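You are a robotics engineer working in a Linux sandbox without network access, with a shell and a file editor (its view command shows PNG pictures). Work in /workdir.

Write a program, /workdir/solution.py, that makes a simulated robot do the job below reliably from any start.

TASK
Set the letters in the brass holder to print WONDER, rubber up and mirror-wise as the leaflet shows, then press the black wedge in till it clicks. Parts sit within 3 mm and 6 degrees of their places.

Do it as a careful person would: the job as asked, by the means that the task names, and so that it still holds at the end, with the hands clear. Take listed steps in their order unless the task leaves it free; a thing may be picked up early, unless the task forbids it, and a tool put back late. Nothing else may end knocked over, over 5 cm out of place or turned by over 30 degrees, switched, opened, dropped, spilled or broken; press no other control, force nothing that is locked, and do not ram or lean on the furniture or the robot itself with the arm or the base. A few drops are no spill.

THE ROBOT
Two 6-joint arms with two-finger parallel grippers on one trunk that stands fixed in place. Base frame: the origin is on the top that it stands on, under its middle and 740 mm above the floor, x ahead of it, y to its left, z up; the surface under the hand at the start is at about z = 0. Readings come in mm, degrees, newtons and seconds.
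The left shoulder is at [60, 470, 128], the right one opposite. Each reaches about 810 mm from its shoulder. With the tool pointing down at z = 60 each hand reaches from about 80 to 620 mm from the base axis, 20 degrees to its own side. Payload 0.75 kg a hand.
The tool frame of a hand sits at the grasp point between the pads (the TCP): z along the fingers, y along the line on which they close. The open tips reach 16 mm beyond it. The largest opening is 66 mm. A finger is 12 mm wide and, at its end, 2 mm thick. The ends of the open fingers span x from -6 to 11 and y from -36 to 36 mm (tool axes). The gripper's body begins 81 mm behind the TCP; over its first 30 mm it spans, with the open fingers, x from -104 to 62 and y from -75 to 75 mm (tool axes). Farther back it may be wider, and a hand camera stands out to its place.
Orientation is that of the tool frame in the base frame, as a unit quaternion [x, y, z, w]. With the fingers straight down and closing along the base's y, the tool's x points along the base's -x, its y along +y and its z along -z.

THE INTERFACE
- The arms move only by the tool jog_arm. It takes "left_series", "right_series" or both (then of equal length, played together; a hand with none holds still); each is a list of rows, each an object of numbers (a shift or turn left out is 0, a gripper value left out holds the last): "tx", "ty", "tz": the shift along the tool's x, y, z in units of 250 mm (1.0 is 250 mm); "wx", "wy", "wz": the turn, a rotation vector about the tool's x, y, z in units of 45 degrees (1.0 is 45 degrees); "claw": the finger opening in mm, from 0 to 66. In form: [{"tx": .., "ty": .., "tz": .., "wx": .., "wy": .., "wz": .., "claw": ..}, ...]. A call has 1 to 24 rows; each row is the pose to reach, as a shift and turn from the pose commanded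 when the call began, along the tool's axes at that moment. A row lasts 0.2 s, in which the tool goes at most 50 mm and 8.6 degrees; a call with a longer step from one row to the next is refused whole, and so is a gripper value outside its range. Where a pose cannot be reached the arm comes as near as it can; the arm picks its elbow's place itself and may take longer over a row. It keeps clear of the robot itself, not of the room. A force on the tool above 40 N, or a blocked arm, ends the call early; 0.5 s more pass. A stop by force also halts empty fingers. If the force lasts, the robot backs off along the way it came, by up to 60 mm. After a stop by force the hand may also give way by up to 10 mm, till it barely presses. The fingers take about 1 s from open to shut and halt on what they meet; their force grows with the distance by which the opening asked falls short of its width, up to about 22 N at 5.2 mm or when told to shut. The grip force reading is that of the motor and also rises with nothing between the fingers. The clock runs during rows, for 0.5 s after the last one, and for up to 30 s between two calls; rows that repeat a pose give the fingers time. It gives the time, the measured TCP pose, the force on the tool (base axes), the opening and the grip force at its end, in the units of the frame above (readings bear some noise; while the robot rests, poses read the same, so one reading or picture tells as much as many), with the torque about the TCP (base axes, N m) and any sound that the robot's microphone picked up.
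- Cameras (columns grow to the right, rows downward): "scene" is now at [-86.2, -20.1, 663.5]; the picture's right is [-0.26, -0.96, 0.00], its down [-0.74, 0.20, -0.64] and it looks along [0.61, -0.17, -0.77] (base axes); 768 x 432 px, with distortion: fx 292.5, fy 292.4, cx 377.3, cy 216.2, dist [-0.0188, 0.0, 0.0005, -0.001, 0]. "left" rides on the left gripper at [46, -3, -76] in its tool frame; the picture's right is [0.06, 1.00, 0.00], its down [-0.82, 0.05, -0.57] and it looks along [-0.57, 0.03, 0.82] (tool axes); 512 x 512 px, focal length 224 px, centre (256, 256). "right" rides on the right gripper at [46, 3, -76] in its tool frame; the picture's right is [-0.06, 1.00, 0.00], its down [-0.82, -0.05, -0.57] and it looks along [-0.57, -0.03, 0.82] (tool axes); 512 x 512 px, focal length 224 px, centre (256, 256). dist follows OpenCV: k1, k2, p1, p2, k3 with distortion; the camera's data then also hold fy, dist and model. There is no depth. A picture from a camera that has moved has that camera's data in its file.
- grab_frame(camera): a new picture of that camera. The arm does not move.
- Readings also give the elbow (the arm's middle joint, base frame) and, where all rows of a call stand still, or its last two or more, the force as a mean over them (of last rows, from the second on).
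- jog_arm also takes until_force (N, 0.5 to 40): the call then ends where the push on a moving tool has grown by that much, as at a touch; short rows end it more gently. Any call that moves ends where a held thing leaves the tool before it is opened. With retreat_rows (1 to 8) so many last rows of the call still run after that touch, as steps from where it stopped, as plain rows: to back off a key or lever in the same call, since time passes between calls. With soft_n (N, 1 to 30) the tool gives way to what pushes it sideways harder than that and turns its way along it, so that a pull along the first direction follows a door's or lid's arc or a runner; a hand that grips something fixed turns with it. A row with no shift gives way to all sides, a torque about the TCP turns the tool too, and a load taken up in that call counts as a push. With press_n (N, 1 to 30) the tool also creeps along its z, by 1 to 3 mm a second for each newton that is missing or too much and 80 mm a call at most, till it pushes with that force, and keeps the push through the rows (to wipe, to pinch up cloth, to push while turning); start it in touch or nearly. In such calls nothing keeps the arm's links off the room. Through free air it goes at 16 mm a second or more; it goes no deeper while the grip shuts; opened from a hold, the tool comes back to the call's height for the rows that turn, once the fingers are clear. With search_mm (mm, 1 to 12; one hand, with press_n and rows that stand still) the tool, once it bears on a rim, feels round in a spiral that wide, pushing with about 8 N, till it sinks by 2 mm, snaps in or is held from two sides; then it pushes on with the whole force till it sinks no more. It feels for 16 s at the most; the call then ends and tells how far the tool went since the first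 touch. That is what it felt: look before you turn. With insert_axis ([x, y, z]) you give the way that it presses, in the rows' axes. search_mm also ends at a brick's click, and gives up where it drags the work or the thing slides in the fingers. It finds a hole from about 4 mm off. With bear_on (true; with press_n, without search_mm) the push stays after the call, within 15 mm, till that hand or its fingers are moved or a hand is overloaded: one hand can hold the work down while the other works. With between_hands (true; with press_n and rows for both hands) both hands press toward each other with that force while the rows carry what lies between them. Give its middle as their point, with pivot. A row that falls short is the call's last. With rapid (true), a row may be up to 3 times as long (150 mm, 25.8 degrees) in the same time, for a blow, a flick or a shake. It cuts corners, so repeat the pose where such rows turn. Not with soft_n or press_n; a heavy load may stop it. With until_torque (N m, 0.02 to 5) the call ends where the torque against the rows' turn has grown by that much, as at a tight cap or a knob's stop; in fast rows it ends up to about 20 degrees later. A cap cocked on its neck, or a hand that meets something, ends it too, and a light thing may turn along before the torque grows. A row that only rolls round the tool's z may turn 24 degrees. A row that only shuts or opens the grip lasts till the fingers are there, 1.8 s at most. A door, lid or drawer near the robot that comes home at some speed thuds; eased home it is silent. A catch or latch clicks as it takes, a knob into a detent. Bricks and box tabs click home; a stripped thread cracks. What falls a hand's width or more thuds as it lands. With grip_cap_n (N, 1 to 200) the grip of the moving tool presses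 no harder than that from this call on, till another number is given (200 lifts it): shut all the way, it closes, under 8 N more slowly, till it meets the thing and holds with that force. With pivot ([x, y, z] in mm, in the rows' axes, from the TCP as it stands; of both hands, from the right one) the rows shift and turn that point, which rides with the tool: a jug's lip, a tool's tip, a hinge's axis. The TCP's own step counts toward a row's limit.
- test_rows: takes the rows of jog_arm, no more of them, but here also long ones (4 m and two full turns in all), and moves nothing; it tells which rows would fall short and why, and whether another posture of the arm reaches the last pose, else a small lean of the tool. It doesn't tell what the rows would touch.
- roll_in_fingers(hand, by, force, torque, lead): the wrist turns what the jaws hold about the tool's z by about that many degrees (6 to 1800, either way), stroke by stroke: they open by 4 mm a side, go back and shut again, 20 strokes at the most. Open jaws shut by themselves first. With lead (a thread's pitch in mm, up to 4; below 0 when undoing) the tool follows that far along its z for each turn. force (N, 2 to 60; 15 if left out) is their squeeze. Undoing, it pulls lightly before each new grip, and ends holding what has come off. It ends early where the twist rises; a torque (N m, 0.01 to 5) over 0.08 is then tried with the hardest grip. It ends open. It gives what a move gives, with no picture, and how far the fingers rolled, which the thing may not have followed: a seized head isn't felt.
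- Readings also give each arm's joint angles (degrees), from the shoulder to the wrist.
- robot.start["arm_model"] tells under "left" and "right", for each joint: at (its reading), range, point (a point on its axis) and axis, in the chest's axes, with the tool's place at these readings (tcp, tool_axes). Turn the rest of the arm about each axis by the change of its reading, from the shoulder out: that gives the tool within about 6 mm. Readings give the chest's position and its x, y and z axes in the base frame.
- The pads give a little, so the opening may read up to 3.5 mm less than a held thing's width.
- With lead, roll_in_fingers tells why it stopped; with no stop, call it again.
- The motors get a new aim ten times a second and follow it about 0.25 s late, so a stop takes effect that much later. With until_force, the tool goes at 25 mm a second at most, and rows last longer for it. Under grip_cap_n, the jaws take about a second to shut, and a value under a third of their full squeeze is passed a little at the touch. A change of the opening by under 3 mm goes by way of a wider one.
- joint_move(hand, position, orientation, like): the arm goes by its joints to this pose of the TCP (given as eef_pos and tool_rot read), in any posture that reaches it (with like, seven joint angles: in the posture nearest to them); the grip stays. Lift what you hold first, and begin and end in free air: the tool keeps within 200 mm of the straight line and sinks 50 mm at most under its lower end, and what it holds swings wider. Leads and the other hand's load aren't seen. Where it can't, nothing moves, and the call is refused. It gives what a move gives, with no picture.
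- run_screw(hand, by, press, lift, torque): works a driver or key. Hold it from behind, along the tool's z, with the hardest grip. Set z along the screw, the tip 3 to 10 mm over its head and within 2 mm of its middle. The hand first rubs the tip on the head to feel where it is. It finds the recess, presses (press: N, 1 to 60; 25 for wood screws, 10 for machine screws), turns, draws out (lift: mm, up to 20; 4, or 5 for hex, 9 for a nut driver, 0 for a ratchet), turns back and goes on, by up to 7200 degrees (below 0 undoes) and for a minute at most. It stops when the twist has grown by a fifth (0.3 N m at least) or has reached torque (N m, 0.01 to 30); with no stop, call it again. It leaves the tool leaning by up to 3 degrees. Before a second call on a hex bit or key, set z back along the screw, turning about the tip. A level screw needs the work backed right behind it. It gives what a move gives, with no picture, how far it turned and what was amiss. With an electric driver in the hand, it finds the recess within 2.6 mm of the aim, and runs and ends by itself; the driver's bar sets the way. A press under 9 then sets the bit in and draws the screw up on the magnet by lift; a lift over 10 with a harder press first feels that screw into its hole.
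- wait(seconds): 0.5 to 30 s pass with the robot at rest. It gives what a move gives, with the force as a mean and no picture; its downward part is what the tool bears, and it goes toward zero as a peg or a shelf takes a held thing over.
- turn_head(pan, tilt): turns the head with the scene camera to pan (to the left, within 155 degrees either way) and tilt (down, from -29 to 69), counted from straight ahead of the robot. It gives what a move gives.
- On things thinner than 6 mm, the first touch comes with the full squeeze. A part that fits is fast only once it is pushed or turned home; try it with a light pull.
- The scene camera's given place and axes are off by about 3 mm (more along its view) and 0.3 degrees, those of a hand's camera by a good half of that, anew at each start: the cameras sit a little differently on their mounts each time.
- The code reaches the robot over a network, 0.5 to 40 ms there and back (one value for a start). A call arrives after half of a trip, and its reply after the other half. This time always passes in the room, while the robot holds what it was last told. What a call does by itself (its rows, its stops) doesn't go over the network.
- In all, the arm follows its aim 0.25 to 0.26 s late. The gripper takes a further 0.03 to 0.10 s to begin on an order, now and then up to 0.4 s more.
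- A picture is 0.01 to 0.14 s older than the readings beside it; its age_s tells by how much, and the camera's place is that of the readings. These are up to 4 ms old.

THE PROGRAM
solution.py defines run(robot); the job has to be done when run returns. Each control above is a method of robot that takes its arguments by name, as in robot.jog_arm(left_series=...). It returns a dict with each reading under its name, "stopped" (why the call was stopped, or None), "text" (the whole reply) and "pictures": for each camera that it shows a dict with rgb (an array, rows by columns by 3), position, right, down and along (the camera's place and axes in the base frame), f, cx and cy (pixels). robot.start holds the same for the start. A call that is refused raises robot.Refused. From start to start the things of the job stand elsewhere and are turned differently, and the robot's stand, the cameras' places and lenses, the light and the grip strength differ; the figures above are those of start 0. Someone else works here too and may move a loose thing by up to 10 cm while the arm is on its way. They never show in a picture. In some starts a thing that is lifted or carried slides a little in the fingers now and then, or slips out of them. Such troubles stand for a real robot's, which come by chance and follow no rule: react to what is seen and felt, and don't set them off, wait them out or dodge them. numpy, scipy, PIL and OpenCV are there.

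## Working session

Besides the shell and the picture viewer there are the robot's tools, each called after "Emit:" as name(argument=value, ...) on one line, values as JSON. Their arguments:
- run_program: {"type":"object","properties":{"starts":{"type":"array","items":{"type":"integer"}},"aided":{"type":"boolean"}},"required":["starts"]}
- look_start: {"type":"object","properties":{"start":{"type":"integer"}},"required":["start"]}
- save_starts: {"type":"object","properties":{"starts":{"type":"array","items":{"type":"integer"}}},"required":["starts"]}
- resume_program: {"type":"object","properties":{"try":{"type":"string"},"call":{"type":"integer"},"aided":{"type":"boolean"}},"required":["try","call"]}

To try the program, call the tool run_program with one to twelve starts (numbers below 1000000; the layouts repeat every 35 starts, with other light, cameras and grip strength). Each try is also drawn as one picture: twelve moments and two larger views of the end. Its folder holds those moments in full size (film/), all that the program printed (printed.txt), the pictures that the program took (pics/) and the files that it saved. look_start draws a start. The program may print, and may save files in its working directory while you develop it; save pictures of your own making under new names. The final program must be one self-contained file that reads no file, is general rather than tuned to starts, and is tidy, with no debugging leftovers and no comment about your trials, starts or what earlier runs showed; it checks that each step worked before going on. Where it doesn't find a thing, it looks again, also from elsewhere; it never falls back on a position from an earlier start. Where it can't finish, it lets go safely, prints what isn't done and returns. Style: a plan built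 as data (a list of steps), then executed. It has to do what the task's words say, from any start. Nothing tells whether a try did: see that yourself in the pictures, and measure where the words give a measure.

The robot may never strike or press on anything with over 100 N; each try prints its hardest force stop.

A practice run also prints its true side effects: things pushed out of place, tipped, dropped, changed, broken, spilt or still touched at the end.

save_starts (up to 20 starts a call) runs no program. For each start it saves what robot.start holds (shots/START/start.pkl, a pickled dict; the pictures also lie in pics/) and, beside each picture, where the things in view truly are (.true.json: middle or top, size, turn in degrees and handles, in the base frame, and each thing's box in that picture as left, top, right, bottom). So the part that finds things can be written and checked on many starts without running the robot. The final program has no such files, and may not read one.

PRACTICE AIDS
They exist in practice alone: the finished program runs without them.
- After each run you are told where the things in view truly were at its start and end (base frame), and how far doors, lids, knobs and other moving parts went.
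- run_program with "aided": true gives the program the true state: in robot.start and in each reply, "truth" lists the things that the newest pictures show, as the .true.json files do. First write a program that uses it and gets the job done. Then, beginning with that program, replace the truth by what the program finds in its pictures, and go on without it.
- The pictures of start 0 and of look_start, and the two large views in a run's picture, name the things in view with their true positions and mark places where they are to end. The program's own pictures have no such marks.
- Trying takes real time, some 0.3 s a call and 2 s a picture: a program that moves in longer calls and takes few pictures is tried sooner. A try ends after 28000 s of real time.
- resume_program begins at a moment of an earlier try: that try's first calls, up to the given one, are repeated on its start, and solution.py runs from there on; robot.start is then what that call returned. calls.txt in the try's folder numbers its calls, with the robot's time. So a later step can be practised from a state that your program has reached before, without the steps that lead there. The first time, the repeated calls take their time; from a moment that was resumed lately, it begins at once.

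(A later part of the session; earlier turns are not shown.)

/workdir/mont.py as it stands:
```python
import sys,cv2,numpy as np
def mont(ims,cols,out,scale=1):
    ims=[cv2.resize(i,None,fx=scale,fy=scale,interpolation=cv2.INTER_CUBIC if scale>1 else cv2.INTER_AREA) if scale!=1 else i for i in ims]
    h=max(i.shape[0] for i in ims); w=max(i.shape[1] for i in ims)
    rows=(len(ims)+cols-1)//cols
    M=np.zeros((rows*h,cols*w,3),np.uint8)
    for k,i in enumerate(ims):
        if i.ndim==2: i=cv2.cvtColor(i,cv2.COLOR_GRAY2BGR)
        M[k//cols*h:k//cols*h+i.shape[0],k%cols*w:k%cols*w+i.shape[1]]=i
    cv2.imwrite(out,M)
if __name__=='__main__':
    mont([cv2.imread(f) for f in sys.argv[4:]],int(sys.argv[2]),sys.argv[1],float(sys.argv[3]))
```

```bash
cd /workdir; sed -n 128,180p parts/p4.py; cat sm.py; cat pic.py; cat off.py
```

```text
        self.pieces = {}         # the poses of the loose ones that have been told apart
        self.dropped = set()     # the pieces that may have tumbled
        self.stopovers = []      # the pieces that have been put down on the way
        self.failed = []         # the hands and tool poses that did not get at a piece
        self.spots = []          # where something small has been seen
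        self.shades = []         # a raster over the table, what the head sees worst coming first

    def on_table(self, points):
        x, y = points[..., 0], points[..., 1]
        return ((carry(inverse(self.leaflet), points)[..., 0] < -4) & (np.hypot(x, y) > 72)
                & (x > -40) & (y > self.wall + 8) & (y < 235))

    def in_holder(self, point, margin=0.0):
        if self.holder is None:
            return False
        x, y, _ = abs(carry(inverse(self.holder), point))
        return bool(x < HOLDER_LENGTH / 2 + margin and y < HOLDER_WIDTH / 2 + margin)

    def seat(self, name):
        return self.holder @ shift(slot(name) + self.slack, 0, FLOOR)

    def middle(self, name):
        return carry(self.pieces[name], SHAPES[name].middle)

    def map_bounds(self, view):
        """Find the dark foot of the side wall and the bright foot of the leaflet."""
        ys = np.arange(-700.0, -540.0)
        floor = np.stack(np.broadcast_arrays(np.arange(200.0, 460, 5)[:, None], ys, 0), -1)
        profile = np.median(view.sample(view.grey, floor), 0)
        self.wall = ys[np.argmax(gaussian_filter1d(profile, 14) - gaussian_filter1d(profile, 3))]
        places = nudges(upright(0, -200, 0), range(360, 620, 3), [0], range(-12, 13))
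        line = np.array([(x, y, 0, 1) for y in range(-150, 151, 10) for x in (-5, 5)])
        grey = view.sample(view.grey, np.einsum("nij,pj->npi", places[:, :3], line))
        step = np.minimum(grey[:, 1::2] - grey[:, ::2], 50).mean(1)
        self.leaflet = places[np.argmax(step - 0.05 * places[:, 0, 3])]

    def map_holder(self, view, table):
        """Find the holder, but not which way round it lies; tells whether it was found."""
        fits = []
        for pixels in view.blobs(table & (view.yellowness > 0.42), 80):
            (x, y), (a, b), yaw = cv2.minAreaRect(np.float32(view.drop(pixels, 15)[:, :2]))
            if max(a, b) > 80:
                places = nudges(upright(x, y, yaw + 90 * (b > a)), range(-40, 41, 4),
                                range(-9, 10, 3), range(-8, 9, 2))
                guess = view.best_outline(HOLDER, places)
                fits.append(view.fit(HOLDER, guess, (0.1, 0.1, 4, 6, 6, 0.5), (3, 2, 2)))
        fit = max(fits, key=lambda fit: fit.count, default=None)
        if fit is None or fit.share < 0.4:
            return False
        if self.holder is None:
            self.holder = upright(*fit.pose[:2, 3], yaw_of(fit.pose))
        swing = wrap(yaw_of(fit.pose) - yaw_of(self.holder), 180)
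        if apart(fit.pose, self.holder) > 12 or abs(swing) > 8:
# sm.py run... : one summary per try from printed.txt/res.txt
import sys,glob,re,os
for d in sorted((d for a in sys.argv[1:] for d in glob.glob(f'runs/{int(a):03d}_start*')),key=lambda d:(d[:8],int(d.split('start')[1]))):
    L=open(d+'/res.txt').read().splitlines() if os.path.exists(d+'/res.txt') else []
    c=lambda k:sum(k in l for l in L)
    print(d[5:],'picks',c('pick ->'),'relays',c('put_down ->'),'slid',sum('SLID' in l and abs(float(re.search(r'\[(.*?)\]',l)[1].split()[2]))>2.5 for l in L),'thud',c('thud'),'short',c('SHORT'),'stop',c('STOP'),'leant',c('LEANT'),'maxF %.0f'%max([0]+[abs(float(x)) for l in L if ' push ' in l for x in re.search(r'F \[(.*?)\]',l)[1].split()]),'left',sum('pick ->' in l and ' left ' in l for l in L),'calls',L and L[-1].split()[0])
# pic.py run:n1,n2 run:n3 ... : montage of the pictures taken by (or last before) those call numbers
import sys,pickle,glob,cv2
from mont import mont
def files(run):
    st,log=pickle.load(open(f'runs/{run}/log.pkl','rb'))
    fs=sorted((f for f in glob.glob(f'runs/{run}/pics/*.png') if not f.split('/')[-1].startswith('000')),key=lambda f:int(f.split('/')[-1].split('_')[0]))
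    ns=[l[0] for l in log if l[1]=='grab_frame']
    return dict(zip(ns,fs[len(fs)-len(ns):]))
def full(run): return run if '_' in run else sorted(glob.glob(f'runs/{int(run.split(".")[0]):03d}_start{run.split(".")[1]}'))[0][5:]
if __name__=='__main__':
    ims=[]
    for a in sys.argv[1:]:
        run,ns=a.split(':'); F=files(full(run))
        for n in ns.split(','):
            k=max(k for k in F if k<=int(n)); im=cv2.imread(F[k]); im=im[:330,56:456] if im.shape[0]==512 else cv2.resize(im[:,120:644],(400,330)); im=im.copy(); cv2.putText(im,run+':'+str(k),(5,20),0,0.6,(0,255,0),2); ims.append(im)
    mont(ims,min(4 if len(ims)>6 or len(ims)==4 else 3,len(ims)),'my/m1.png',1 if len(ims)>2 else 1.5)
# offline helpers: rebuild views of a logged run
import sys,pickle,re,time,json,cv2; sys.path.insert(0,'/workdir')
from core import *
from pic import files,full
from mont import mont
np.set_printoptions(suppress=True,precision=1,linewidth=200)
class Run:
    def __init__(s,run):
        s.run=run=full(run); s.F=files(run); s.start,s.log=pickle.load(open(f'runs/{run}/log.pkl','rb')); s.Refused=Exception
        s.arms={h:Arm(s,h,[]) for h in SIDE}; s.lines=open(f'runs/{run}/res.txt').read().splitlines()
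        for h in SIDE:
            n=[n for n in s.F if h in s.F[n]][0]; s.at(n); s.arms[h].calibrate()
    def at(s,n):
        f=s.F[n]; j=json.load(open(f.replace('.png','.json'))); j['rgb']=cv2.imread(f)[...,::-1].copy(); s.p=j
        rep=[l[3] for l in s.log if l[0]<n and 'clock' in l[3] and 'right_eef_pos' in l[3]]
        for a in s.arms.values(): a.reply=rep[-1] if rep else s.start
        s.hand='left' if 'left' in f else 'right'
    def grab_frame(s,camera): return {'pictures':{camera:s.p}}
    def view(s,n):
        s.at(n); return s.arms[s.hand].look()
    def truth(s,n):
        return {t['name']:t for t in [l for l in s.log if l[0]==n][0][3].get('truth') or []}
def overlay(v,shape,place,blind=None,brass=False,box=(200,140,310,280),k=3,label=''):
    x0,y0,x1,y1=box
    im=cv2.resize(np.uint8(np.clip(v.rgb[y0:y1,x0:x1,::-1],0,255)),None,fx=k,fy=k,interpolation=cv2.INTER_CUBIC)
    pts,ways,ch=v.edge_points(shape,place,blind)
    if len(pts):
        e,o,c=v.find_edges(place,pts,ways,ch,2,brass)
        for p,q,ok in zip(v.project(carry(place,pts)),e,c):
            cv2.circle(im,tuple(np.int32((p-(x0,y0)+.5)*k)),2,(0,255,0) if ok and np.linalg.norm(p-q)<1 else (0,0,255),-1)
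    cv2.putText(im,label,(5,20),0,0.6,(255,0,0),2); return im
```

Emit:
run_program(starts=[18,31,29,30,32,33,34,14], aided=true)

```text
start 18: the program ran to its end; ended at 348 s after 667 calls; force stops 0; side effects: type wedge is still touched; picture: runs/024_start18/film.png
truly, at the start (base frame, mm): brass letter holder middle [229.0, -312.0, 12.0], turned 49.0 degrees; letter r stamp middle [344.0, -374.0, 16.0], turned 166.0 degrees; letter e stamp middle [383.0, -166.0, 16.0], turned -100.0 degrees; letter d stamp middle [248.0, -208.0, 16.0], turned -144.0 degrees; letter n stamp middle [321.0, -109.0, 16.0], turned -84.0 degrees; letter o stamp middle [341.0, -330.0, 16.0], turned 37.0 degrees; letter w stamp middle [382.0, -78.0, 16.0], turned 163.0 degrees; locking wedge middle [179.0, -419.0, 14.0], turned -35.0 degrees; shrine column middle [423.0, 345.0, 69.0], turned -90.0 degrees; letter s stamp middle [338.0, -460.0, 16.0], turned -90.0 degrees; shrine plinth middle [318.0, 495.0, 10.0], turned -90.0 degrees; shrine column middle [423.0, 285.0, 69.0], turned -90.0 degrees; column stand middle [423.0, 315.0, 10.0], turned -90.0 degrees; leaflet middle [627.0, 495.0, 133.0], turned -90.0 degrees; shrine roof middle [298.0, 270.0, 22.0], turned -90.0 degrees; leaflet middle [613.0, -275.0, 133.0], turned -94.0 degrees
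truly, at the end (base frame, mm): brass letter holder middle [218.0, -325.0, 12.0], turned 49.0 degrees; letter r stamp middle [180.0, -369.0, 27.0], turned 49.0 degrees; letter e stamp middle [190.0, -357.0, 27.0], turned 49.0 degrees; letter d stamp middle [201.0, -344.0, 27.0], turned 49.0 degrees; letter n stamp middle [213.0, -330.0, 27.0], turned 49.0 degrees; letter o stamp middle [227.0, -315.0, 27.0], turned -131.0 degrees; letter w stamp middle [243.0, -297.0, 27.0], turned 49.0 degrees; locking wedge middle [391.0, -464.0, 209.0], turned -32.0 degrees; shrine column middle [423.0, 345.0, 69.0], turned -90.0 degrees; shrine plinth middle [318.0, 495.0, 10.0], turned -90.0 degrees; letter s stamp middle [338.0, -460.0, 16.0], turned -90.0 degrees; shrine column middle [423.0, 285.0, 69.0], turned -90.0 degrees; column stand middle [423.0, 315.0, 10.0], turned -90.0 degrees; leaflet middle [627.0, 495.0, 133.0], turned -90.0 degrees; shrine roof middle [298.0, 270.0, 22.0], turned -90.0 degrees; brass finial middle [413.0, 220.0, 15.0], turned -90.0 degrees
Trying to set the O: the O does not go down into the channel.
Trying to press the wedge in till it clicks: no hand gets at the wedge.
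Trying to press the wedge in till it clicks: the wedge does not sit right in the fingers.
Trying to press the wedge in till it clicks: the wedge does not sit right in the fingers.
Trying to press the wedge in till it clicks: the wedge does not sit right in the fingers.
Trying to press the wedge in till it clicks: the wedge does not sit right in the fingers.
Trying to press the wedge in till it clicks: the wedge does not sit right in the fingers.
Trying to press the wedge in till it clicks: the wedge does not sit right in the fingers.
Trying to press the wedge in till it clicks: the wedge does not sit right in the fingers.
Trying to press the wedge in till it clicks: the wedge does not sit right in the fingers.
Trying to press the wedge in till it clicks: the wedge does not sit right in the fingers.
While letting go: the wedge does not sit right in the fingers.
Not done: press the wedge in till it clicks; take the hands away.
calls 667 clock 347.6 cpu 14

start 31: the program ran to its end; ended at 453 s after 401 calls; force stops 0; side effects: none; picture: runs/024_start31/film.png
truly, at the start (base frame, mm): brass letter holder middle [88.0, -231.0, 12.0], turned -128.0 degrees; letter r stamp middle [344.0, -112.0, 16.0], turned -125.0 degrees; letter e stamp middle [138.0, -119.0, 16.0], turned -51.0 degrees; letter d stamp middle [205.0, -238.0, 16.0], turned 123.0 degrees; letter n stamp middle [280.0, -346.0, 16.0], turned 64.0 degrees; letter o stamp middle [363.0, -288.0, 16.0], turned 5.0 degrees; letter w stamp middle [372.0, -60.0, 16.0], turned 67.0 degrees; locking wedge middle [70.0, -354.0, 14.0], turned 115.0 degrees; shrine column middle [323.0, 395.0, 69.0], turned -90.0 degrees; leaflet middle [527.0, 545.0, 133.0], turned -90.0 degrees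; shrine column middle [323.0, 335.0, 69.0], turned -90.0 degrees; column stand middle [323.0, 365.0, 10.0], turned -90.0 degrees; letter s stamp middle [238.0, -410.0, 16.0], turned -90.0 degrees; plum paint tub middle [578.0, -495.0, 23.0], turned -105.0 degrees; shrine plinth middle [218.0, 545.0, 10.0], turned -90.0 degrees; brass finial middle [313.0, 270.0, 15.0], turned -90.0 degrees
truly, at the end (base frame, mm): brass letter holder middle [88.0, -231.0, 12.0], turned -128.0 degrees; letter r stamp middle [124.0, -185.0, 27.0], turned -128.0 degrees; letter e stamp middle [114.0, -197.0, 27.0], turned -128.0 degrees; letter d stamp middle [104.0, -210.0, 27.0], turned -127.0 degrees; letter n stamp middle [93.0, -225.0, 27.0], turned 53.0 degrees; letter o stamp middle [80.0, -241.0, 27.0], turned 53.0 degrees; letter w stamp middle [65.0, -260.0, 27.0], turned -127.0 degrees; locking wedge middle [52.0, -278.0, 25.0], turned -127.0 degrees; shrine column middle [323.0, 395.0, 69.0], turned -90.0 degrees; leaflet middle [527.0, 545.0, 133.0], turned -90.0 degrees; shrine column middle [323.0, 335.0, 69.0], turned -90.0 degrees; column stand middle [323.0, 365.0, 10.0], turned -90.0 degrees; letter s stamp middle [238.0, -410.0, 16.0], turned -90.0 degrees; shrine plinth middle [218.0, 545.0, 10.0], turned -90.0 degrees; plum paint tub middle [578.0, -495.0, 23.0], turned -105.0 degrees; brass finial middle [313.0, 270.0, 15.0], turned -90.0 degrees
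Trying to find the holder and the wedge's place in it: the wedge's place does not show in the holder.
Trying to press the wedge in till it clicks: the wedge is nowhere to be seen.
WONDER is set and the wedge has clicked.
calls 401 clock 452.8 cpu 14

start 29: the program ran to its end; ended at 789 s after 418 calls; force stops 0; side effects: none; picture: runs/024_start29/film.png
truly, at the start (base frame, mm): brass letter holder middle [429.0, 42.0, 12.0], turned -170.0 degrees; letter r stamp middle [377.0, -221.0, 16.0], turned -131.0 degrees; letter e stamp middle [442.0, -213.0, 16.0], turned -67.0 degrees; letter d stamp middle [174.0, 5.0, 16.0], turned -126.0 degrees; letter n stamp middle [291.0, -207.0, 16.0], turned 0.0 degrees; letter o stamp middle [176.0, -142.0, 16.0], turned -9.0 degrees; letter w stamp middle [299.0, -109.0, 16.0], turned -36.0 degrees; locking wedge middle [364.0, -284.0, 14.0], turned -15.0 degrees; letter a stamp middle [268.0, -20.0, 16.0], turned -90.0 degrees; brass finial middle [413.0, 220.0, 15.0], turned -90.0 degrees; letter s stamp middle [338.0, -410.0, 16.0], turned -90.0 degrees; brass finial middle [413.0, 270.0, 15.0], turned -90.0 degrees; shrine column middle [423.0, 335.0, 69.0], turned -90.0 degrees; shrine roof middle [298.0, 320.0, 22.0], turned -90.0 degrees; leaflet middle [621.0, -169.0, 133.0], turned -90.0 degrees; shrine column middle [423.0, 395.0, 69.0], turned -90.0 degrees
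truly, at the end (base frame, mm): brass letter holder middle [431.0, 43.0, 12.0], turned -172.0 degrees; letter r stamp middle [489.0, 52.0, 27.0], turned -172.0 degrees; letter e stamp middle [474.0, 49.0, 27.0], turned -172.0 degrees; letter d stamp middle [457.0, 47.0, 27.0], turned -172.0 degrees; letter n stamp middle [439.0, 44.0, 27.0], turned 8.0 degrees; letter o stamp middle [418.0, 41.0, 27.0], turned -172.0 degrees; letter w stamp middle [394.0, 38.0, 27.0], turned -172.0 degrees; locking wedge middle [372.0, 35.0, 25.0], turned 7.0 degrees; shrine column middle [423.0, 395.0, 69.0], turned -90.0 degrees; shrine column middle [423.0, 335.0, 69.0], turned -90.0 degrees; letter s stamp middle [338.0, -410.0, 16.0], turned -90.0 degrees; shrine plinth middle [318.0, 545.0, 10.0], turned -90.0 degrees; column stand middle [423.0, 365.0, 10.0], turned -90.0 degrees; leaflet middle [626.0, 545.0, 133.0], turned -90.0 degrees; shrine roof middle [298.0, 320.0, 22.0], turned -90.0 degrees; brass finial middle [413.0, 270.0, 15.0], turned -90.0 degrees
Trying to set the R: stopped in row 20 (left hand): the held thing left the tool; the commanded pose is now the measured one.
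Trying to set the R: the R is not where it was.
Trying to set the W: stopped in row 9 (right hand): the held thing left the tool; the commanded pose is now the measured one.
WONDER is set and the wedge has clicked.
calls 418 clock 789.5 cpu 31

start 30: the program ran to its end; ended at 350 s after 239 calls; force stops 0; side effects: none; picture: runs/024_start30/film.png
truly, at the start (base frame, mm): brass letter holder middle [284.0, -306.0, 12.0], turned -2.0 degrees; letter r stamp middle [235.0, -175.0, 16.0], turned 180.0 degrees; letter e stamp middle [392.0, 87.0, 16.0], turned 75.0 degrees; letter d stamp middle [268.0, 82.0, 16.0], turned 15.0 degrees; letter n stamp middle [309.0, -45.0, 16.0], turned 111.0 degrees; letter o stamp middle [208.0, -361.0, 16.0], turned -165.0 degrees; letter w stamp middle [322.0, -160.0, 16.0], turned 143.0 degrees; locking wedge middle [273.0, -107.0, 14.0], turned 156.0 degrees; letter a stamp middle [268.0, -20.0, 16.0], turned -90.0 degrees; letter s stamp middle [338.0, -410.0, 16.0], turned -90.0 degrees; brass finial middle [413.0, 220.0, 15.0], turned -90.0 degrees; brass finial middle [413.0, 270.0, 15.0], turned -90.0 degrees; leaflet middle [589.0, -195.0, 133.0], turned -95.0 degrees; shrine roof middle [298.0, 320.0, 22.0], turned -90.0 degrees; shrine column middle [423.0, 335.0, 69.0], turned -90.0 degrees; plum paint tub middle [678.0, -495.0, 23.0], turned -105.0 degrees
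truly, at the end (base frame, mm): brass letter holder middle [284.0, -306.0, 12.0], turned -2.0 degrees; letter r stamp middle [225.0, -304.0, 27.0], turned -2.0 degrees; letter e stamp middle [241.0, -305.0, 27.0], turned -2.0 degrees; letter d stamp middle [257.0, -305.0, 27.0], turned -2.0 degrees; letter n stamp middle [276.0, -306.0, 27.0], turned -2.0 degrees; letter o stamp middle [297.0, -306.0, 27.0], turned 179.0 degrees; letter w stamp middle [321.0, -307.0, 27.0], turned -1.0 degrees; locking wedge middle [343.0, -308.0, 25.0], turned -2.0 degrees; shrine column middle [423.0, 395.0, 69.0], turned -90.0 degrees; shrine column middle [423.0, 335.0, 69.0], turned -90.0 degrees; letter s stamp middle [338.0, -410.0, 16.0], turned -90.0 degrees; shrine plinth middle [318.0, 545.0, 10.0], turned -90.0 degrees; column stand middle [423.0, 365.0, 10.0], turned -90.0 degrees; leaflet middle [627.0, 545.0, 133.0], turned -90.0 degrees; shrine roof middle [298.0, 320.0, 22.0], turned -90.0 degrees; brass finial middle [413.0, 270.0, 15.0], turned -90.0 degrees
WONDER is set and the wedge has clicked.
calls 239 clock 350.1 cpu 9

start 32: the program ran to its end; ended at 224 s after 155 calls; force stops 0; side effects: letter o is still touched; picture: runs/024_start32/film.png
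truly, at the start (base frame, mm): brass letter holder middle [301.0, -274.0, 12.0], turned 59.0 degrees; letter r stamp middle [289.0, -397.0, 16.0], turned 57.0 degrees; letter e stamp middle [423.0, 10.0, 16.0], turned -110.0 degrees; letter d stamp middle [420.0, -241.0, 16.0], turned -111.0 degrees; letter n stamp middle [413.0, -351.0, 16.0], turned -166.0 degrees; letter o stamp middle [357.0, -54.0, 16.0], turned -113.0 degrees; letter w stamp middle [190.0, -6.0, 16.0], turned -47.0 degrees; locking wedge middle [140.0, -178.0, 14.0], turned 58.0 degrees; shrine column middle [423.0, 395.0, 69.0], turned -90.0 degrees; shrine column middle [423.0, 335.0, 69.0], turned -90.0 degrees; letter s stamp middle [338.0, -410.0, 16.0], turned -90.0 degrees; shrine plinth middle [318.0, 545.0, 10.0], turned -90.0 degrees; column stand middle [423.0, 365.0, 10.0], turned -90.0 degrees; leaflet middle [626.0, 545.0, 133.0], turned -90.0 degrees; shrine roof middle [298.0, 320.0, 22.0], turned -90.0 degrees; brass finial middle [413.0, 270.0, 15.0], turned -90.0 degrees
truly, at the end (base frame, mm): brass letter holder middle [297.0, -280.0, 12.0], turned 59.0 degrees; letter r stamp middle [267.0, -331.0, 28.0], turned 59.0 degrees; letter e stamp middle [280.0, -309.0, 27.0], turned 58.0 degrees; letter d stamp middle [289.0, -294.0, 27.0], turned 58.0 degrees; letter n stamp middle [302.0, -268.0, 29.0], turned -121.0 degrees; letter o stamp middle [394.0, -471.0, 227.0], turned 178.0 degrees; letter w stamp middle [190.0, -6.0, 16.0], turned -47.0 degrees; locking wedge middle [140.0, -178.0, 14.0], turned 58.0 degrees; shrine column middle [423.0, 395.0, 69.0], turned -90.0 degrees; shrine column middle [423.0, 335.0, 69.0], turned -90.0 degrees; letter s stamp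 middle [338.0, -410.0, 16.0], turned -90.0 degrees; shrine plinth middle [318.0, 545.0, 10.0], turned -90.0 degrees; column stand middle [423.0, 365.0, 10.0], turned -90.0 degrees; leaflet middle [626.0, 545.0, 133.0], turned -90.0 degrees; shrine roof middle [298.0, 320.0, 22.0], turned -90.0 degrees; brass finial middle [413.0, 270.0, 15.0], turned -90.0 degrees
Trying to set the O: the O does not go down into the channel.
Trying to set the O: there is no room to put the O down.
Trying to set the O: there is no room to put the O down.
Trying to set the O: there is no room to put the O down.
Trying to set the O: there is no room to put the O down.
Trying to set the O: there is no room to put the O down.
Trying to set the O: there is no room to put the O down.
Trying to set the O: there is no room to put the O down.
Trying to set the O: there is no room to put the O down.
Trying to set the O: there is no room to put the O down.
While letting go: there is no room to put the O down.
Not done: set the O; set the W; press the wedge in till it clicks; take the hands away.
calls 155 clock 224.4 cpu 15

start 33: the program ran to its end; ended at 353 s after 425 calls; force stops 0; side effects: none; picture: runs/024_start33/film.png
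truly, at the start (base frame, mm): brass letter holder middle [193.0, -155.0, 12.0], turned 82.0 degrees; letter r stamp middle [228.0, -408.0, 16.0], turned -95.0 degrees; letter e stamp middle [471.0, -200.0, 16.0], turned -156.0 degrees; letter d stamp middle [321.0, 12.0, 16.0], turned -91.0 degrees; letter n stamp middle [392.0, -27.0, 16.0], turned 160.0 degrees; letter o stamp middle [287.0, -343.0, 16.0], turned 169.0 degrees; letter w stamp middle [305.0, -164.0, 16.0], turned -142.0 degrees; locking wedge middle [393.0, -312.0, 14.0], turned 145.0 degrees; shrine column middle [423.0, 395.0, 69.0], turned -90.0 degrees; shrine column middle [423.0, 335.0, 69.0], turned -90.0 degrees; shrine plinth middle [318.0, 545.0, 10.0], turned -90.0 degrees; column stand middle [423.0, 365.0, 10.0], turned -90.0 degrees; leaflet middle [626.0, 545.0, 133.0], turned -90.0 degrees; shrine roof middle [298.0, 320.0, 22.0], turned -90.0 degrees; brass finial middle [413.0, 270.0, 15.0], turned -90.0 degrees; brass finial middle [413.0, 220.0, 15.0], turned -90.0 degrees
truly, at the end (base frame, mm): brass letter holder middle [193.0, -157.0, 12.0], turned 82.0 degrees; letter r stamp middle [185.0, -215.0, 27.0], turned 82.0 degrees; letter e stamp middle [187.0, -200.0, 27.0], turned 82.0 degrees; letter d stamp middle [189.0, -183.0, 27.0], turned 82.0 degrees; letter n stamp middle [192.0, -165.0, 27.0], turned 82.0 degrees; letter o stamp middle [194.0, -144.0, 27.0], turned -98.0 degrees; letter w stamp middle [198.0, -120.0, 27.0], turned 82.0 degrees; locking wedge middle [201.0, -98.0, 25.0], turned -98.0 degrees; shrine column middle [423.0, 395.0, 69.0], turned -90.0 degrees; shrine column middle [423.0, 335.0, 69.0], turned -90.0 degrees; letter s stamp middle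 [338.0, -410.0, 16.0], turned -90.0 degrees; column stand middle [423.0, 365.0, 10.0], turned -90.0 degrees; shrine plinth middle [318.0, 545.0, 10.0], turned -90.0 degrees; leaflet middle [626.0, 545.0, 133.0], turned -90.0 degrees; shrine roof middle [298.0, 320.0, 22.0], turned -90.0 degrees; brass finial middle [413.0, 270.0, 15.0], turned -90.0 degrees
WONDER is set and the wedge has clicked.
calls 425 clock 352.9 cpu 12

start 34: the program ran to its end; ended at 419 s after 272 calls; force stops 0; side effects: none; picture: runs/024_start34/film.png
truly, at the start (base frame, mm): brass letter holder middle [222.0, -190.0, 12.0], turned 38.0 degrees; letter r stamp middle [425.0, -220.0, 16.0], turned -94.0 degrees; letter e stamp middle [477.0, 34.0, 16.0], turned 87.0 degrees; letter d stamp middle [460.0, -180.0, 16.0], turned 161.0 degrees; letter n stamp middle [382.0, -276.0, 16.0], turned -59.0 degrees; letter o stamp middle [221.0, -497.0, 16.0], turned 178.0 degrees; letter w stamp middle [426.0, -61.0, 16.0], turned 168.0 degrees; locking wedge middle [349.0, -169.0, 14.0], turned -28.0 degrees; letter a stamp middle [268.0, -20.0, 16.0], turned -90.0 degrees; letter s stamp middle [338.0, -410.0, 16.0], turned -90.0 degrees; brass finial middle [413.0, 220.0, 15.0], turned -90.0 degrees; brass finial middle [413.0, 270.0, 15.0], turned -90.0 degrees; shrine roof middle [298.0, 320.0, 22.0], turned -90.0 degrees; shrine column middle [423.0, 335.0, 69.0], turned -90.0 degrees; leaflet middle [629.0, -218.0, 133.0], turned -89.0 degrees; column stand middle [423.0, 365.0, 10.0], turned -90.0 degrees
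truly, at the end (base frame, mm): brass letter holder middle [222.0, -190.0, 12.0], turned 38.0 degrees; letter r stamp middle [176.0, -226.0, 27.0], turned 38.0 degrees; letter e stamp middle [189.0, -217.0, 27.0], turned 38.0 degrees; letter d stamp middle [202.0, -207.0, 27.0], turned 38.0 degrees; letter n stamp middle [216.0, -195.0, 27.0], turned -142.0 degrees; letter o stamp middle [233.0, -183.0, 27.0], turned 38.0 degrees; letter w stamp middle [251.0, -167.0, 27.0], turned 38.0 degrees; locking wedge middle [269.0, -154.0, 25.0], turned 38.0 degrees; shrine column middle [423.0, 395.0, 69.0], turned -90.0 degrees; shrine column middle [423.0, 335.0, 69.0], turned -90.0 degrees; letter s stamp middle [338.0, -410.0, 16.0], turned -90.0 degrees; shrine plinth middle [318.0, 545.0, 10.0], turned -90.0 degrees; column stand middle [423.0, 365.0, 10.0], turned -90.0 degrees; leaflet middle [626.0, 545.0, 133.0], turned -90.0 degrees; shrine roof middle [298.0, 320.0, 22.0], turned -90.0 degrees; brass finial middle [413.0, 270.0, 15.0], turned -90.0 degrees
Trying to set the D: the D is not where it was.
WONDER is set and the wedge has clicked.
calls 272 clock 419.4 cpu 11

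start 14: the program ran to its end; ended at 294 s after 198 calls; force stops 0; side effects: none; picture: runs/024_start14/film.png
truly, at the start (base frame, mm): brass letter holder middle [252.0, -298.0, 12.0], turned 1.0 degrees; letter r stamp middle [138.0, -238.0, 16.0], turned -11.0 degrees; letter e stamp middle [125.0, -97.0, 16.0], turned 147.0 degrees; letter d stamp middle [122.0, -28.0, 16.0], turned 58.0 degrees; letter n stamp middle [398.0, -336.0, 16.0], turned 109.0 degrees; letter o stamp middle [333.0, -230.0, 16.0], turned -38.0 degrees; letter w stamp middle [332.0, -134.0, 16.0], turned -168.0 degrees; locking wedge middle [261.0, -131.0, 14.0], turned -47.0 degrees; shrine column middle [373.0, 345.0, 69.0], turned -90.0 degrees; leaflet middle [577.0, 495.0, 133.0], turned -90.0 degrees; letter s stamp middle [288.0, -460.0, 16.0], turned -90.0 degrees; shrine column middle [373.0, 285.0, 69.0], turned -90.0 degrees; shrine plinth middle [268.0, 495.0, 10.0], turned -90.0 degrees; column stand middle [373.0, 315.0, 10.0], turned -90.0 degrees; brass finial middle [363.0, 220.0, 15.0], turned -90.0 degrees; shrine roof middle [248.0, 270.0, 22.0], turned -90.0 degrees
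truly, at the end (base frame, mm): brass letter holder middle [251.0, -298.0, 12.0], turned 1.0 degrees; letter r stamp middle [193.0, -299.0, 27.0], turned 1.0 degrees; letter e stamp middle [209.0, -299.0, 27.0], turned 1.0 degrees; letter d stamp middle [225.0, -299.0, 27.0], turned 1.0 degrees; letter n stamp middle [244.0, -298.0, 27.0], turned 1.0 degrees; letter o stamp middle [264.0, -298.0, 27.0], turned -179.0 degrees; letter w stamp middle [289.0, -297.0, 27.0], turned 1.0 degrees; locking wedge middle [311.0, -297.0, 25.0], turned 1.0 degrees; letter s stamp middle [288.0, -460.0, 16.0], turned -90.0 degrees; shrine column middle [373.0, 345.0, 69.0], turned -90.0 degrees; leaflet middle [577.0, 495.0, 133.0], turned -90.0 degrees; shrine column middle [373.0, 285.0, 69.0], turned -90.0 degrees; shrine plinth middle [268.0, 495.0, 10.0], turned -90.0 degrees; leaflet middle [573.0, -253.0, 133.0], turned -92.0 degrees; column stand middle [373.0, 315.0, 10.0], turned -90.0 degrees; plum paint tub middle [628.0, -545.0, 23.0], turned -105.0 degrees
WONDER is set and the wedge has clicked.
calls 198 clock 293.7 cpu 8
```

```bash
cd /workdir; python3 sm.py 24; cut -c1-220 runs/024_start32/res.txt | head -120
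```

```text
024_start14 picks 7 relays 0 slid 1 thud 0 short 0 stop 0 leant 0 maxF 13 left 0 calls 197
024_start18 picks 8 relays 1 slid 2 thud 0 short 0 stop 0 leant 0 maxF 17 left 0 calls 666
024_start29 picks 13 relays 4 slid 4 thud 1 short 0 stop 2 leant 0 maxF 17 left 7 calls 417
024_start30 picks 8 relays 1 slid 0 thud 0 short 0 stop 0 leant 0 maxF 14 left 1 calls 238
024_start31 picks 8 relays 1 slid 0 thud 0 short 0 stop 0 leant 0 maxF 23 left 0 calls 400
024_start32 picks 5 relays 0 slid 2 thud 0 short 0 stop 0 leant 0 maxF 16 left 0 calls 154
024_start33 picks 7 relays 0 slid 1 thud 0 short 0 stop 0 leant 0 maxF 8 left 0 calls 424
024_start34 picks 8 relays 1 slid 0 thud 0 short 0 stop 0 leant 0 maxF 11 left 1 calls 271
  6     4  survey ->  strangers [(411, -353), (419, -244), (337, -412), (289, -400), (422, 7), (355, -56), (268, -22), (190, -9), (138, -181)] H [ 301.  -276.2    0. ] [ 0.   0.  59.5]
  8     6  sight_holder -> [ 294.  -269.2    1.8] [-0.  -0.  57.7] 
  8     6  pick R
 10     8   study -> D(416,-238,-112) N(405,-350,11) strangers [(337, -412), (289, -400), (422, 7), (355, -56), (268, -22), (190, -9), (138, -181)] off [ 0.   0.3  0.3 -0.5  0.3 -0. ]
 12    11     fit make_out 0.64 n9 a6 [-0.5  0.8 -0.1] [ 0.  -0.   0.7]
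 12    11     fit make_out 0.67 n10 a6 [-1.4  0.5 -7.6] [ 0.  -0.1  8.1]
 12    11   study -> D(416,-238,-112) S(336,-405,88) N(413,-347,11) strangers [(289, -400), (422, 7), (355, -56), (268, -22), (190, -9), (138, -181)] off [ 0.   0.3  0.3 -0.5  0.3 -0. ]
 14    13   study -> D(416,-238,-112) N(413,-347,11) R(286,-391,54) S(335,-405,88) strangers [(422, 7), (355, -56), (268, -22), (190, -9), (138, -181)] off [-0.   0.3  0.3 -0.5  0.3 -0. ]
 16    17   study -> D(416,-238,-112) N(413,-347,11) S(333,-405,89) R(284,-390,54) strangers [(422, 7), (355, -56), (268, -22), (190, -9), (138, -181)] off [ 0.   0.3  0.3 -0.5  0.3 -0. ]
 16    17   sight_piece -> [ 285.1 -390.7   -1. ] [ 0.  -0.  54.3] true [ 289. -397.    0.] [ 0.  0. 57.]
 18    19   sight_piece -> [ 287.  -393.    -0.9] [ 0.  -0.  54.1] true [ 289. -397.    0.] [ 0.  0. 57.]
 22    24  pick -> R right w 21.1 direct 1 hold [ 4.   0.2 33.6] pitch -0
 22    24  insert R cost 0.0 slack 0 entry 7
 24    26   sight_holder -> piece [30.2  1.3 61.9] [0.1 0.  0.2] TRUE R dxyz [31.3  4.6 62. ] yaw 0 tilt 2
 27    29   sight_holder -> piece [ 6.4  5.9 30.1] [ 5.  -0.1  0.1] TRUE R dxyz [ 7.5  5.5 29. ] yaw 0 tilt 3
 30    33     push piece [ 7.1  3.  22.4] [ 4.6 -0.1 -0.3] F [-1.1 -1.6 12.5] w 21.1
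 31    34     push piece [ 7.3 -1.4 22.5] [ 4.5 -0.6 -0.2] F [ 0.5  0.2 -0.2] w 21.1
 32    36     push piece [ 6.5 -1.6 19.4] [ 0.4  0.7 -0.3] F [ 0.3 -0.6  1.3] w 21.1
 33    37     push piece [ 7.5 -1.5 12.9] [-0.4 -0.6 -0. ] F [0.5 0.1 0.4] w 21.1
 34    40     push piece [-0.9 -1.7 14. ] [-0.2 -0.4  0.1] F [ 7.4 -2.3 -1.2] w 21.1
 39    48  sight_holder -> [ 291.9 -270.5   -0.7] [-0.  -0.  57.8] 
 39    48  check_row -> slack 0.0 TRUE R dxyz [ 0.3 -0.  11. ] yaw 0 tilt 0
 39    48  pick E
 41    50   study -> D(416,-238,-112) N(413,-347,11) S(333,-405,89) wedge(130,-180,56) strangers [(422, 7), (355, -56), (268, -22), (185, -9)] off [ 0.   0.2  0.2 -0.5  0.2 -0. ]
 43    54   study -> D(416,-238,-112) N(413,-347,11) S(333,-405,89) wedge(130,-180,56) W(182,-8,-47) strangers [(422, 7), (355, -56), (268, -22)] off [ 0.   0.2  0.2 -0.5  0.2 -0. ]
 45    56   study -> D(416,-238,-112) N(413,-347,11) S(333,-405,89) wedge(130,-180,56) A(260,-20,-91) W(180,-4,-47) strangers [(422, 7), (355, -56)] off [ 0.   0.2  0.2 -0.5  0.2 -0. ]
 47    58   study -> D(416,-238,-112) N(413,-347,11) S(333,-405,89) wedge(130,-180,56) W(180,-4,-47) O(349,-54,65) E(417,9,-112) A(259,-17,-91) strangers [] off [ 0.   0.2  0.2 -0.7  0.2 -0. ]
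 51    70   study -> D(416,-238,-112) N(413,-347,11) S(333,-405,89) wedge(130,-180,56) W(180,-4,-47) O(349,-55,66) A(259,-17,-91) E(417,8,-111) strangers [] off [ 0.   0.2  0.2 -0.7  0.2 -0. ]
 51    70   sight_piece -> [417.8   8.3   1.2] [  -0.    -0.  -111.1] true [423.  10.   0.] [  -0.   -0. -110.]
 54    74   sight_piece -> [419.9   7.4   0.5] [  -0.    -0.  -110.8] true [423.  10.   0.] [  -0.   -0. -110.]
 58    80     SLID [-1.7 -0.2  0.7] [-0.6  0.4  0.6] {}
 58    80  pick -> E right w 21.1 direct 1 hold [ 6.9 -0.2 30.7] pitch 11
 58    80  insert E cost 0.0 slack 0 entry 7
 61    86   sight_holder -> piece [11.5  3.4 57.2] [0.3 0.  0.2] TRUE E dxyz [12.5  6.2 57. ] yaw 0 tilt 3
 64    89     SLID [ 0.3 -0.1 -2.3] [ 0.4 -0.4 -0.5] {'on_brass': True}
 64    89   sight_holder -> piece [ 7.2  4.4 26.7] [ 5.3 -0.5 -0.5] TRUE E dxyz [ 7.7  4.4 27. ] yaw 0 tilt 4
 65    91     push piece [ 7.4  3.1 21.3] [ 4.8 -0.2  0.1] F [-1.8  0.9  8.6] w 21.0
 66    92     push piece [ 6.5 -0.2 21. ] [ 4.8 -0.2  0.3] F [-0.5  0.8 -0.4] w 21.0
 67    94     push piece [ 6.4 -1.7 17.6] [ 0.1  0.6 -0.1] F [ 1.3 -0.1 -0.3] w 21.0
 68    95     push piece [ 7.6 -1.4 11.3] [-0.2 -0.7 -0.1] F [ 2.  -0.5  0.8] w 21.0
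 69    98     push piece [-1.2 -2.  13.4] [-0.2 -0.4  0.1] F [ 5.  -0.  -0.5] w 21.0
 74   105  sight_holder -> [ 295.5 -270.2    1.1] [-0.  -0.  57.9] 
 74   105  check_row -> slack 0.5 TRUE E dxyz [ 0.9  0.3 11. ] yaw 0 tilt 0
 74   105  pick D
 76   108   study -> N(413,-347,11) S(333,-405,89) wedge(130,-180,56) W(180,-4,-47) O(349,-55,66) A(259,-17,-91) D(416,-237,-112) strangers [] off [-0.   0.2  0.2 -0.7  0.2 -0.1]
 76   108   sight_piece -> [ 416.1 -237.8   -1.8] [   0.     0.  -112.5] true [ 420. -241.    0.] [  -0.   -0. -111.]
 78   110   sight_piece -> [ 418.1 -239.1   -1.5] [   0.     0.  -112.9] true [ 420. -241.    0.] [  -0.   -0. -111.]
 83   116  pick -> D right w 21.0 direct 1 hold [-4.2 -0.2 31.9] pitch 0
 83   116  insert D cost 0.0 slack 0 entry 8
 86   124   sight_holder -> piece [51.5 -0.3 59.9] [ 0.  -0.   0.6] TRUE D dxyz [51.5  3.3 61. ] yaw 1 tilt 2
 90   128   sight_holder -> piece [ 7.4  5.2 30.1] [ 4.9 -0.2  0.3] TRUE D dxyz [ 6.9  5.6 31. ] yaw 0 tilt 3
 93   132     push piece [ 7.9  3.3 21.1] [ 4.8 -0.4  0.2] F [-0.6 -0.2  3.4] w 21.0
 94   133     push piece [ 8.2  2.8 20.7] [ 4.4 -1.2 -0.1] F [ 0.2 -1.4 12. ] w 21.1
 95   134     push piece [ 6.7 -1.4 19.7] [ 5.  -0.2 -0.2] F [-2.5  0.7 -0.7] w 21.1
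 96   136     push piece [ 5.3 -1.9 14.9] [ 0.6  1.1 -0.1] F [ 2.  -0.1  0.4] w 21.1
 97   137     push piece [ 6.2 -2.   9.7] [ 0.1 -0.1 -0.1] F [0.7 0.9 1.1] w 21.1
 98   140     push piece [-0.6 -2.2 12.1] [-0.1 -0.5  0.1] F [ 6.8 -1.5 -1.2] w 21.1
103   147  sight_holder -> [ 295.  -270.9    1. ] [-0.  -0.  57.7] 
103   147  check_row -> slack 0.5 TRUE D dxyz [ 1.  -0.2 11. ] yaw 0 tilt 0
103   147  pick N
105   150   study -> S(333,-405,89) wedge(130,-180,56) W(180,-4,-47) O(349,-55,66) A(259,-17,-91) N(410,-347,11) strangers [] off [-0.   0.2  0.2 -0.8  0.   0.2]
105   150   sight_piece -> [ 410.8 -347.7   -1.5] [ 0.  -0.  11.5] true [ 413. -351.    0.] [  -0.   -0. -166.]
107   152   sight_piece -> [ 412.7 -349.7   -1.9] [ 0.  -0.  10.9] true [ 413. -351.    0.] [  -0.   -0. -166.]
112   159  pick -> N right w 21.1 direct 1 hold [ 2.5  0.2 32.9] pitch -1
112   159  insert N cost 0.0 slack 0 entry 8
114   161     fit sight_holder 0.66 n107 a5 [ 1.2  1.4 -0.8] [ 0.4 -0.1  2.5]
114   161     fit sight_holder 0.78 n107 a10 [-0.3  1.5 -2.8] [0.4 1.5 2.2]
114   161     fit sight_holder 0.62 n95 a1 [-1.5  1.1 -0.9] [ 0.4 -0.1  2.5]
114   161     fit sight_holder 0.71 n98 a3 [-4.1  1.8 -0.8] [ 0.4 -0.1  2.5]
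114   161     fit sight_holder 0.66 n97 a3 [ 0.4  0.9 -0.8] [ 0.4 -0.1  2.5]
114   161     fit sight_holder 0.73 n87 a8 [-0.   2.2 -0.7] [ 0.3 -0.1  2.5]
114   161     fit sight_holder 0.67 n95 a7 [ 2.7  0.8 -0.9] [ 0.3 -0.1  2.5]
114   161     fit sight_holder 0.72 n83 a9 [-2.6  2.3 -0.8] [ 0.2 -0.   2.5]
114   161     fit sight_holder 0.64 n87 a6 [ 3.4  0.6 -0.8] [ 0.3 -0.1  2.5]
114   161     fit sight_holder 0.62 n63 a3 [ 0.7  2.6 -0.7] [0.2 0.  2.5]
114   161     fit sight_holder 0.63 n76 a4 [ 0.2  0.2 -0.8] [ 0.2 -0.1  2.5]
114   161     fit sight_holder 0.70 n56 a7 [ 0.6  2.8 -0.7] [0.1 0.  2.5]
114   161   sight_holder -> piece [-2.2  1.  61. ] [0.1 0.1 0.4] TRUE N dxyz [-1.5  3.8 62. ] yaw 1 tilt 2
117   164   sight_holder -> piece [ 7.5  4.  30.7] [4.9 0.1 0.3] TRUE N dxyz [ 7.4  4.5 31. ] yaw 0 tilt 3
120   168     push piece [ 9.2  3.3 21.5] [ 4.9 -0.7  0.2] F [-1.6 -0.2  8.9] w 21.0
121   169     push piece [ 9.3  2.9 21.5] [ 4.8 -0.6  0.2] F [0.5 1.5 3.8] w 21.0
122   170     push piece [ 8.6 -2.7 21.6] [ 4.4 -0.8  0.2] F [-0.2  1.9  0.9] w 21.0
123   172     push piece [ 7.9 -1.5 18.1] [ 0.1  0.4 -0. ] F [0.8 0.4 1.7] w 21.0
124   173     push piece [ 7.5 -1.3 11.1] [-0.2 -0.7  0.1] F [ 0.9 -0.7  0.3] w 21.0
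125   176     push piece [-1.4 -1.2 12.8] [-0.3 -0.6  0. ] F [ 5.2 -1.9 -1.2] w 21.0
130   183  sight_holder -> [ 292.6 -270.7   -0.4] [-0.  -0.  57.5] 
130   183  check_row -> slack 0.0 TRUE N dxyz [-0.3 -0.2 11. ] yaw 1 tilt 0
130   183  pick O
132   186   study -> S(333,-405,89) wedge(130,-180,56) W(180,-4,-47) O(352,-52,65) A(262,-14,-91) strangers [] off [ 0.   0.1  0.1 -0.9 -0.1  0.4]
132   186   sight_piece -> [352.7 -52.2  -0.6] [ 0.  -0.  65.2] true [357. -54.   0.] [  -0.   -0. -113.]
134   188   sight_piece -> [354.3 -53.2  -0.1] [ 0.  -0.  64.8] true [357. -54.   0.] [  -0.   -0. -113.]
138   194  pick -> O right w 21.0 direct 1 hold [ 3.3  0.3 31. ] pitch 0
138   194  insert O cost 0.0 slack 0 entry 7
140   196     fit sight_holder 0.79 n96 a8 [1.1 0.5 0.4] [ 0.4 -0.  -0.3]
140   196     fit sight_holder 0.79 n92 a5 [0.8 0.5 0.3] [ 0.3 -0.1 -0.3]
140   196     fit sight_holder 0.71 n90 a0 [0.  0.5 0.4] [ 0.4 -0.  -0.3]
140   196     fit sight_holder 0.77 n85 a1 [-0.   0.6  0.3] [ 0.2 -0.1 -0.3]
140   196     fit sight_holder 0.70 n91 a0 [0.  0.5 0.4] [ 0.4 -0.  -0.3]
140   196   sight_holder -> piece [45.3  2.7 57.7] [0.1 0.3 0.3] TRUE O dxyz [27.1  5.3 58. ] yaw 1 tilt 2
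143   201     settle left 8.8 of 2.0 after 2
144   201     SLID [-3.5 -0.2  4.1] [-1.4 12.7  0.5] {'on_brass': True}
144   201     fit sight_holder 0.79 n120 a8 [1.4 0.1 0.9] [ 0.5 -0.1 -0.1]
144   201   sight_holder -> piece [ 7.6  3.8 40.2] [ 3.  11.6  1.3] TRUE O dxyz [-7.4  4.5 39. ] yaw 1 tilt 12
148   206     settle left 8.2 of 1.0 after 4
149   208     push piece [11.1  3.2 28.3] [ 4.6 -1.5  0.4] F [ 9.5 -1.2 16.3] w 21.1
150   210     push piece [ 8.9  2.6 29.4] [ 4.6 -1.1  0.3] F [10.5  0.9  4.2] w 21.1
151   211     push piece [ 7.7  2.2 28.8] [ 5.1 -0.1  0.8] F [6.  4.3 8.4] w 21.1
152   212     push piece [ 7.   1.3 27.7] [-0.1 -0.5  0. ] F [ 8.6 -1.5  6.3] w 21.1
153   212     SLID [-3.8  0.1 13.5] [ 0.1 36.4  0.5] {'on_brass': True}
153   212   !! insert the O does not go down into the channel
153   212  recover 
154   215  put_down O
154   215   !! put_down there is no room to put the O down
154   215  recover 
154   215  put_down O
154   215   !! put_down there is no room to put the O down
154   215  recover 
154   215  put_down O
154   215   !! put_down there is no room to put the O down
154   215  recover 
```

```bash
cd /workdir; grep -n "pick wedge" runs/024_start18/res.txt; awk '/pick wedge/{f=1} f' runs/024_start18/res.txt | cut -c1-220 | head -60
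```

```text
131:293   311  pick wedge
135:387   315  pick wedge
144:520   318  pick wedge
293   311  pick wedge
386   313   study -> S(344,-469,93) wedge(184,-428,146) A(271,-75,-89) strangers [(80, -607)] off [-0.1 -0.4 -0.4  5.9 -0.5 -0.1]
386   313   !! pick no hand gets at the wedge
386   313  recover 
387   315  pick wedge
519   318     fit make_out 0.79 n11 a9 [-0.2  0.4  0.2] [ 0.  -0.   2.3]
519   318     fit make_out 0.86 n12 a9 [-0.2  0.2  0.1] [ 0.1 -0.  -9.3]
519   318     fit make_out 0.79 n11 a9 [-0.5 -0.8  0.2] [-0.1 -0.  13.9]
519   318   study -> wedge(178,-428,146) A(271,-75,-89) S(339,-466,92) strangers [(80, -607), (189, -329)] off [-0.1 -0.4 -0.4  5.9 -0.5  0.1]
519   318     fit sight_piece 0.40 n4 a4 [ 0.5 -0.  -0.5] [ 0.  -0.1 -2. ]
519   318     fit sight_piece 0.79 n11 a9 [-0.  -0.   0.2] [ 0.  -0.  -0.3]
519   318   sight_piece -> [ 178.6 -428.7    0.2] [  0.    0.  146.4] true [ 179. -419.    0.] [  0.   0. -35.]
520   318  pick -> None right w 37.7 direct 0 hold None
520   318  pick wedge
638   321   study -> wedge(182,-430,146) A(271,-75,-89) S(342,-466,90) strangers [(80, -607)] off [-0.1 -0.4 -0.4  5.9 -0.5  0.1]
638   321     fit sight_piece 0.75 n12 a6 [-0.  -0.  -1.5] [-0.   0.1  0.1]
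638   321   sight_piece -> [ 182.3 -430.1   -1.5] [ -0.   -0.  146.6] true [ 179. -419.    0.] [  0.   0. -35.]
643   323   sight_piece -> [ 182.  -429.7   -0.9] [ -0.    0.  146.1] true [ 179. -419.    0.] [  0.   0. -35.]
647   328   !! pick the wedge does not sit right in the fingers
647   328  recover 
647   328  put_down wedge
650   332   !! put_down the wedge does not sit right in the fingers
650   332  recover 
650   332  put_down wedge
652   333   !! put_down the wedge does not sit right in the fingers
652   333  recover 
652   333  put_down wedge
654   335   !! put_down the wedge does not sit right in the fingers
654   335  recover 
654   335  put_down wedge
656   336   !! put_down the wedge does not sit right in the fingers
656   336  recover 
656   336  put_down wedge
658   338   !! put_down the wedge does not sit right in the fingers
658   338  recover 
658   338  put_down wedge
660   339   !! put_down the wedge does not sit right in the fingers
660   339  recover 
660   339  put_down wedge
662   341   !! put_down the wedge does not sit right in the fingers
662   341  recover 
662   341  put_down wedge
664   342   !! put_down the wedge does not sit right in the fingers
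664   342  recover 
664   342  put_down wedge
666   344   !! put_down the wedge does not sit right in the fingers
```

```bash
cd /workdir; python3 pic.py 24.32:140,144,153 24.18:638,647,650
```

```text
(no output)
```

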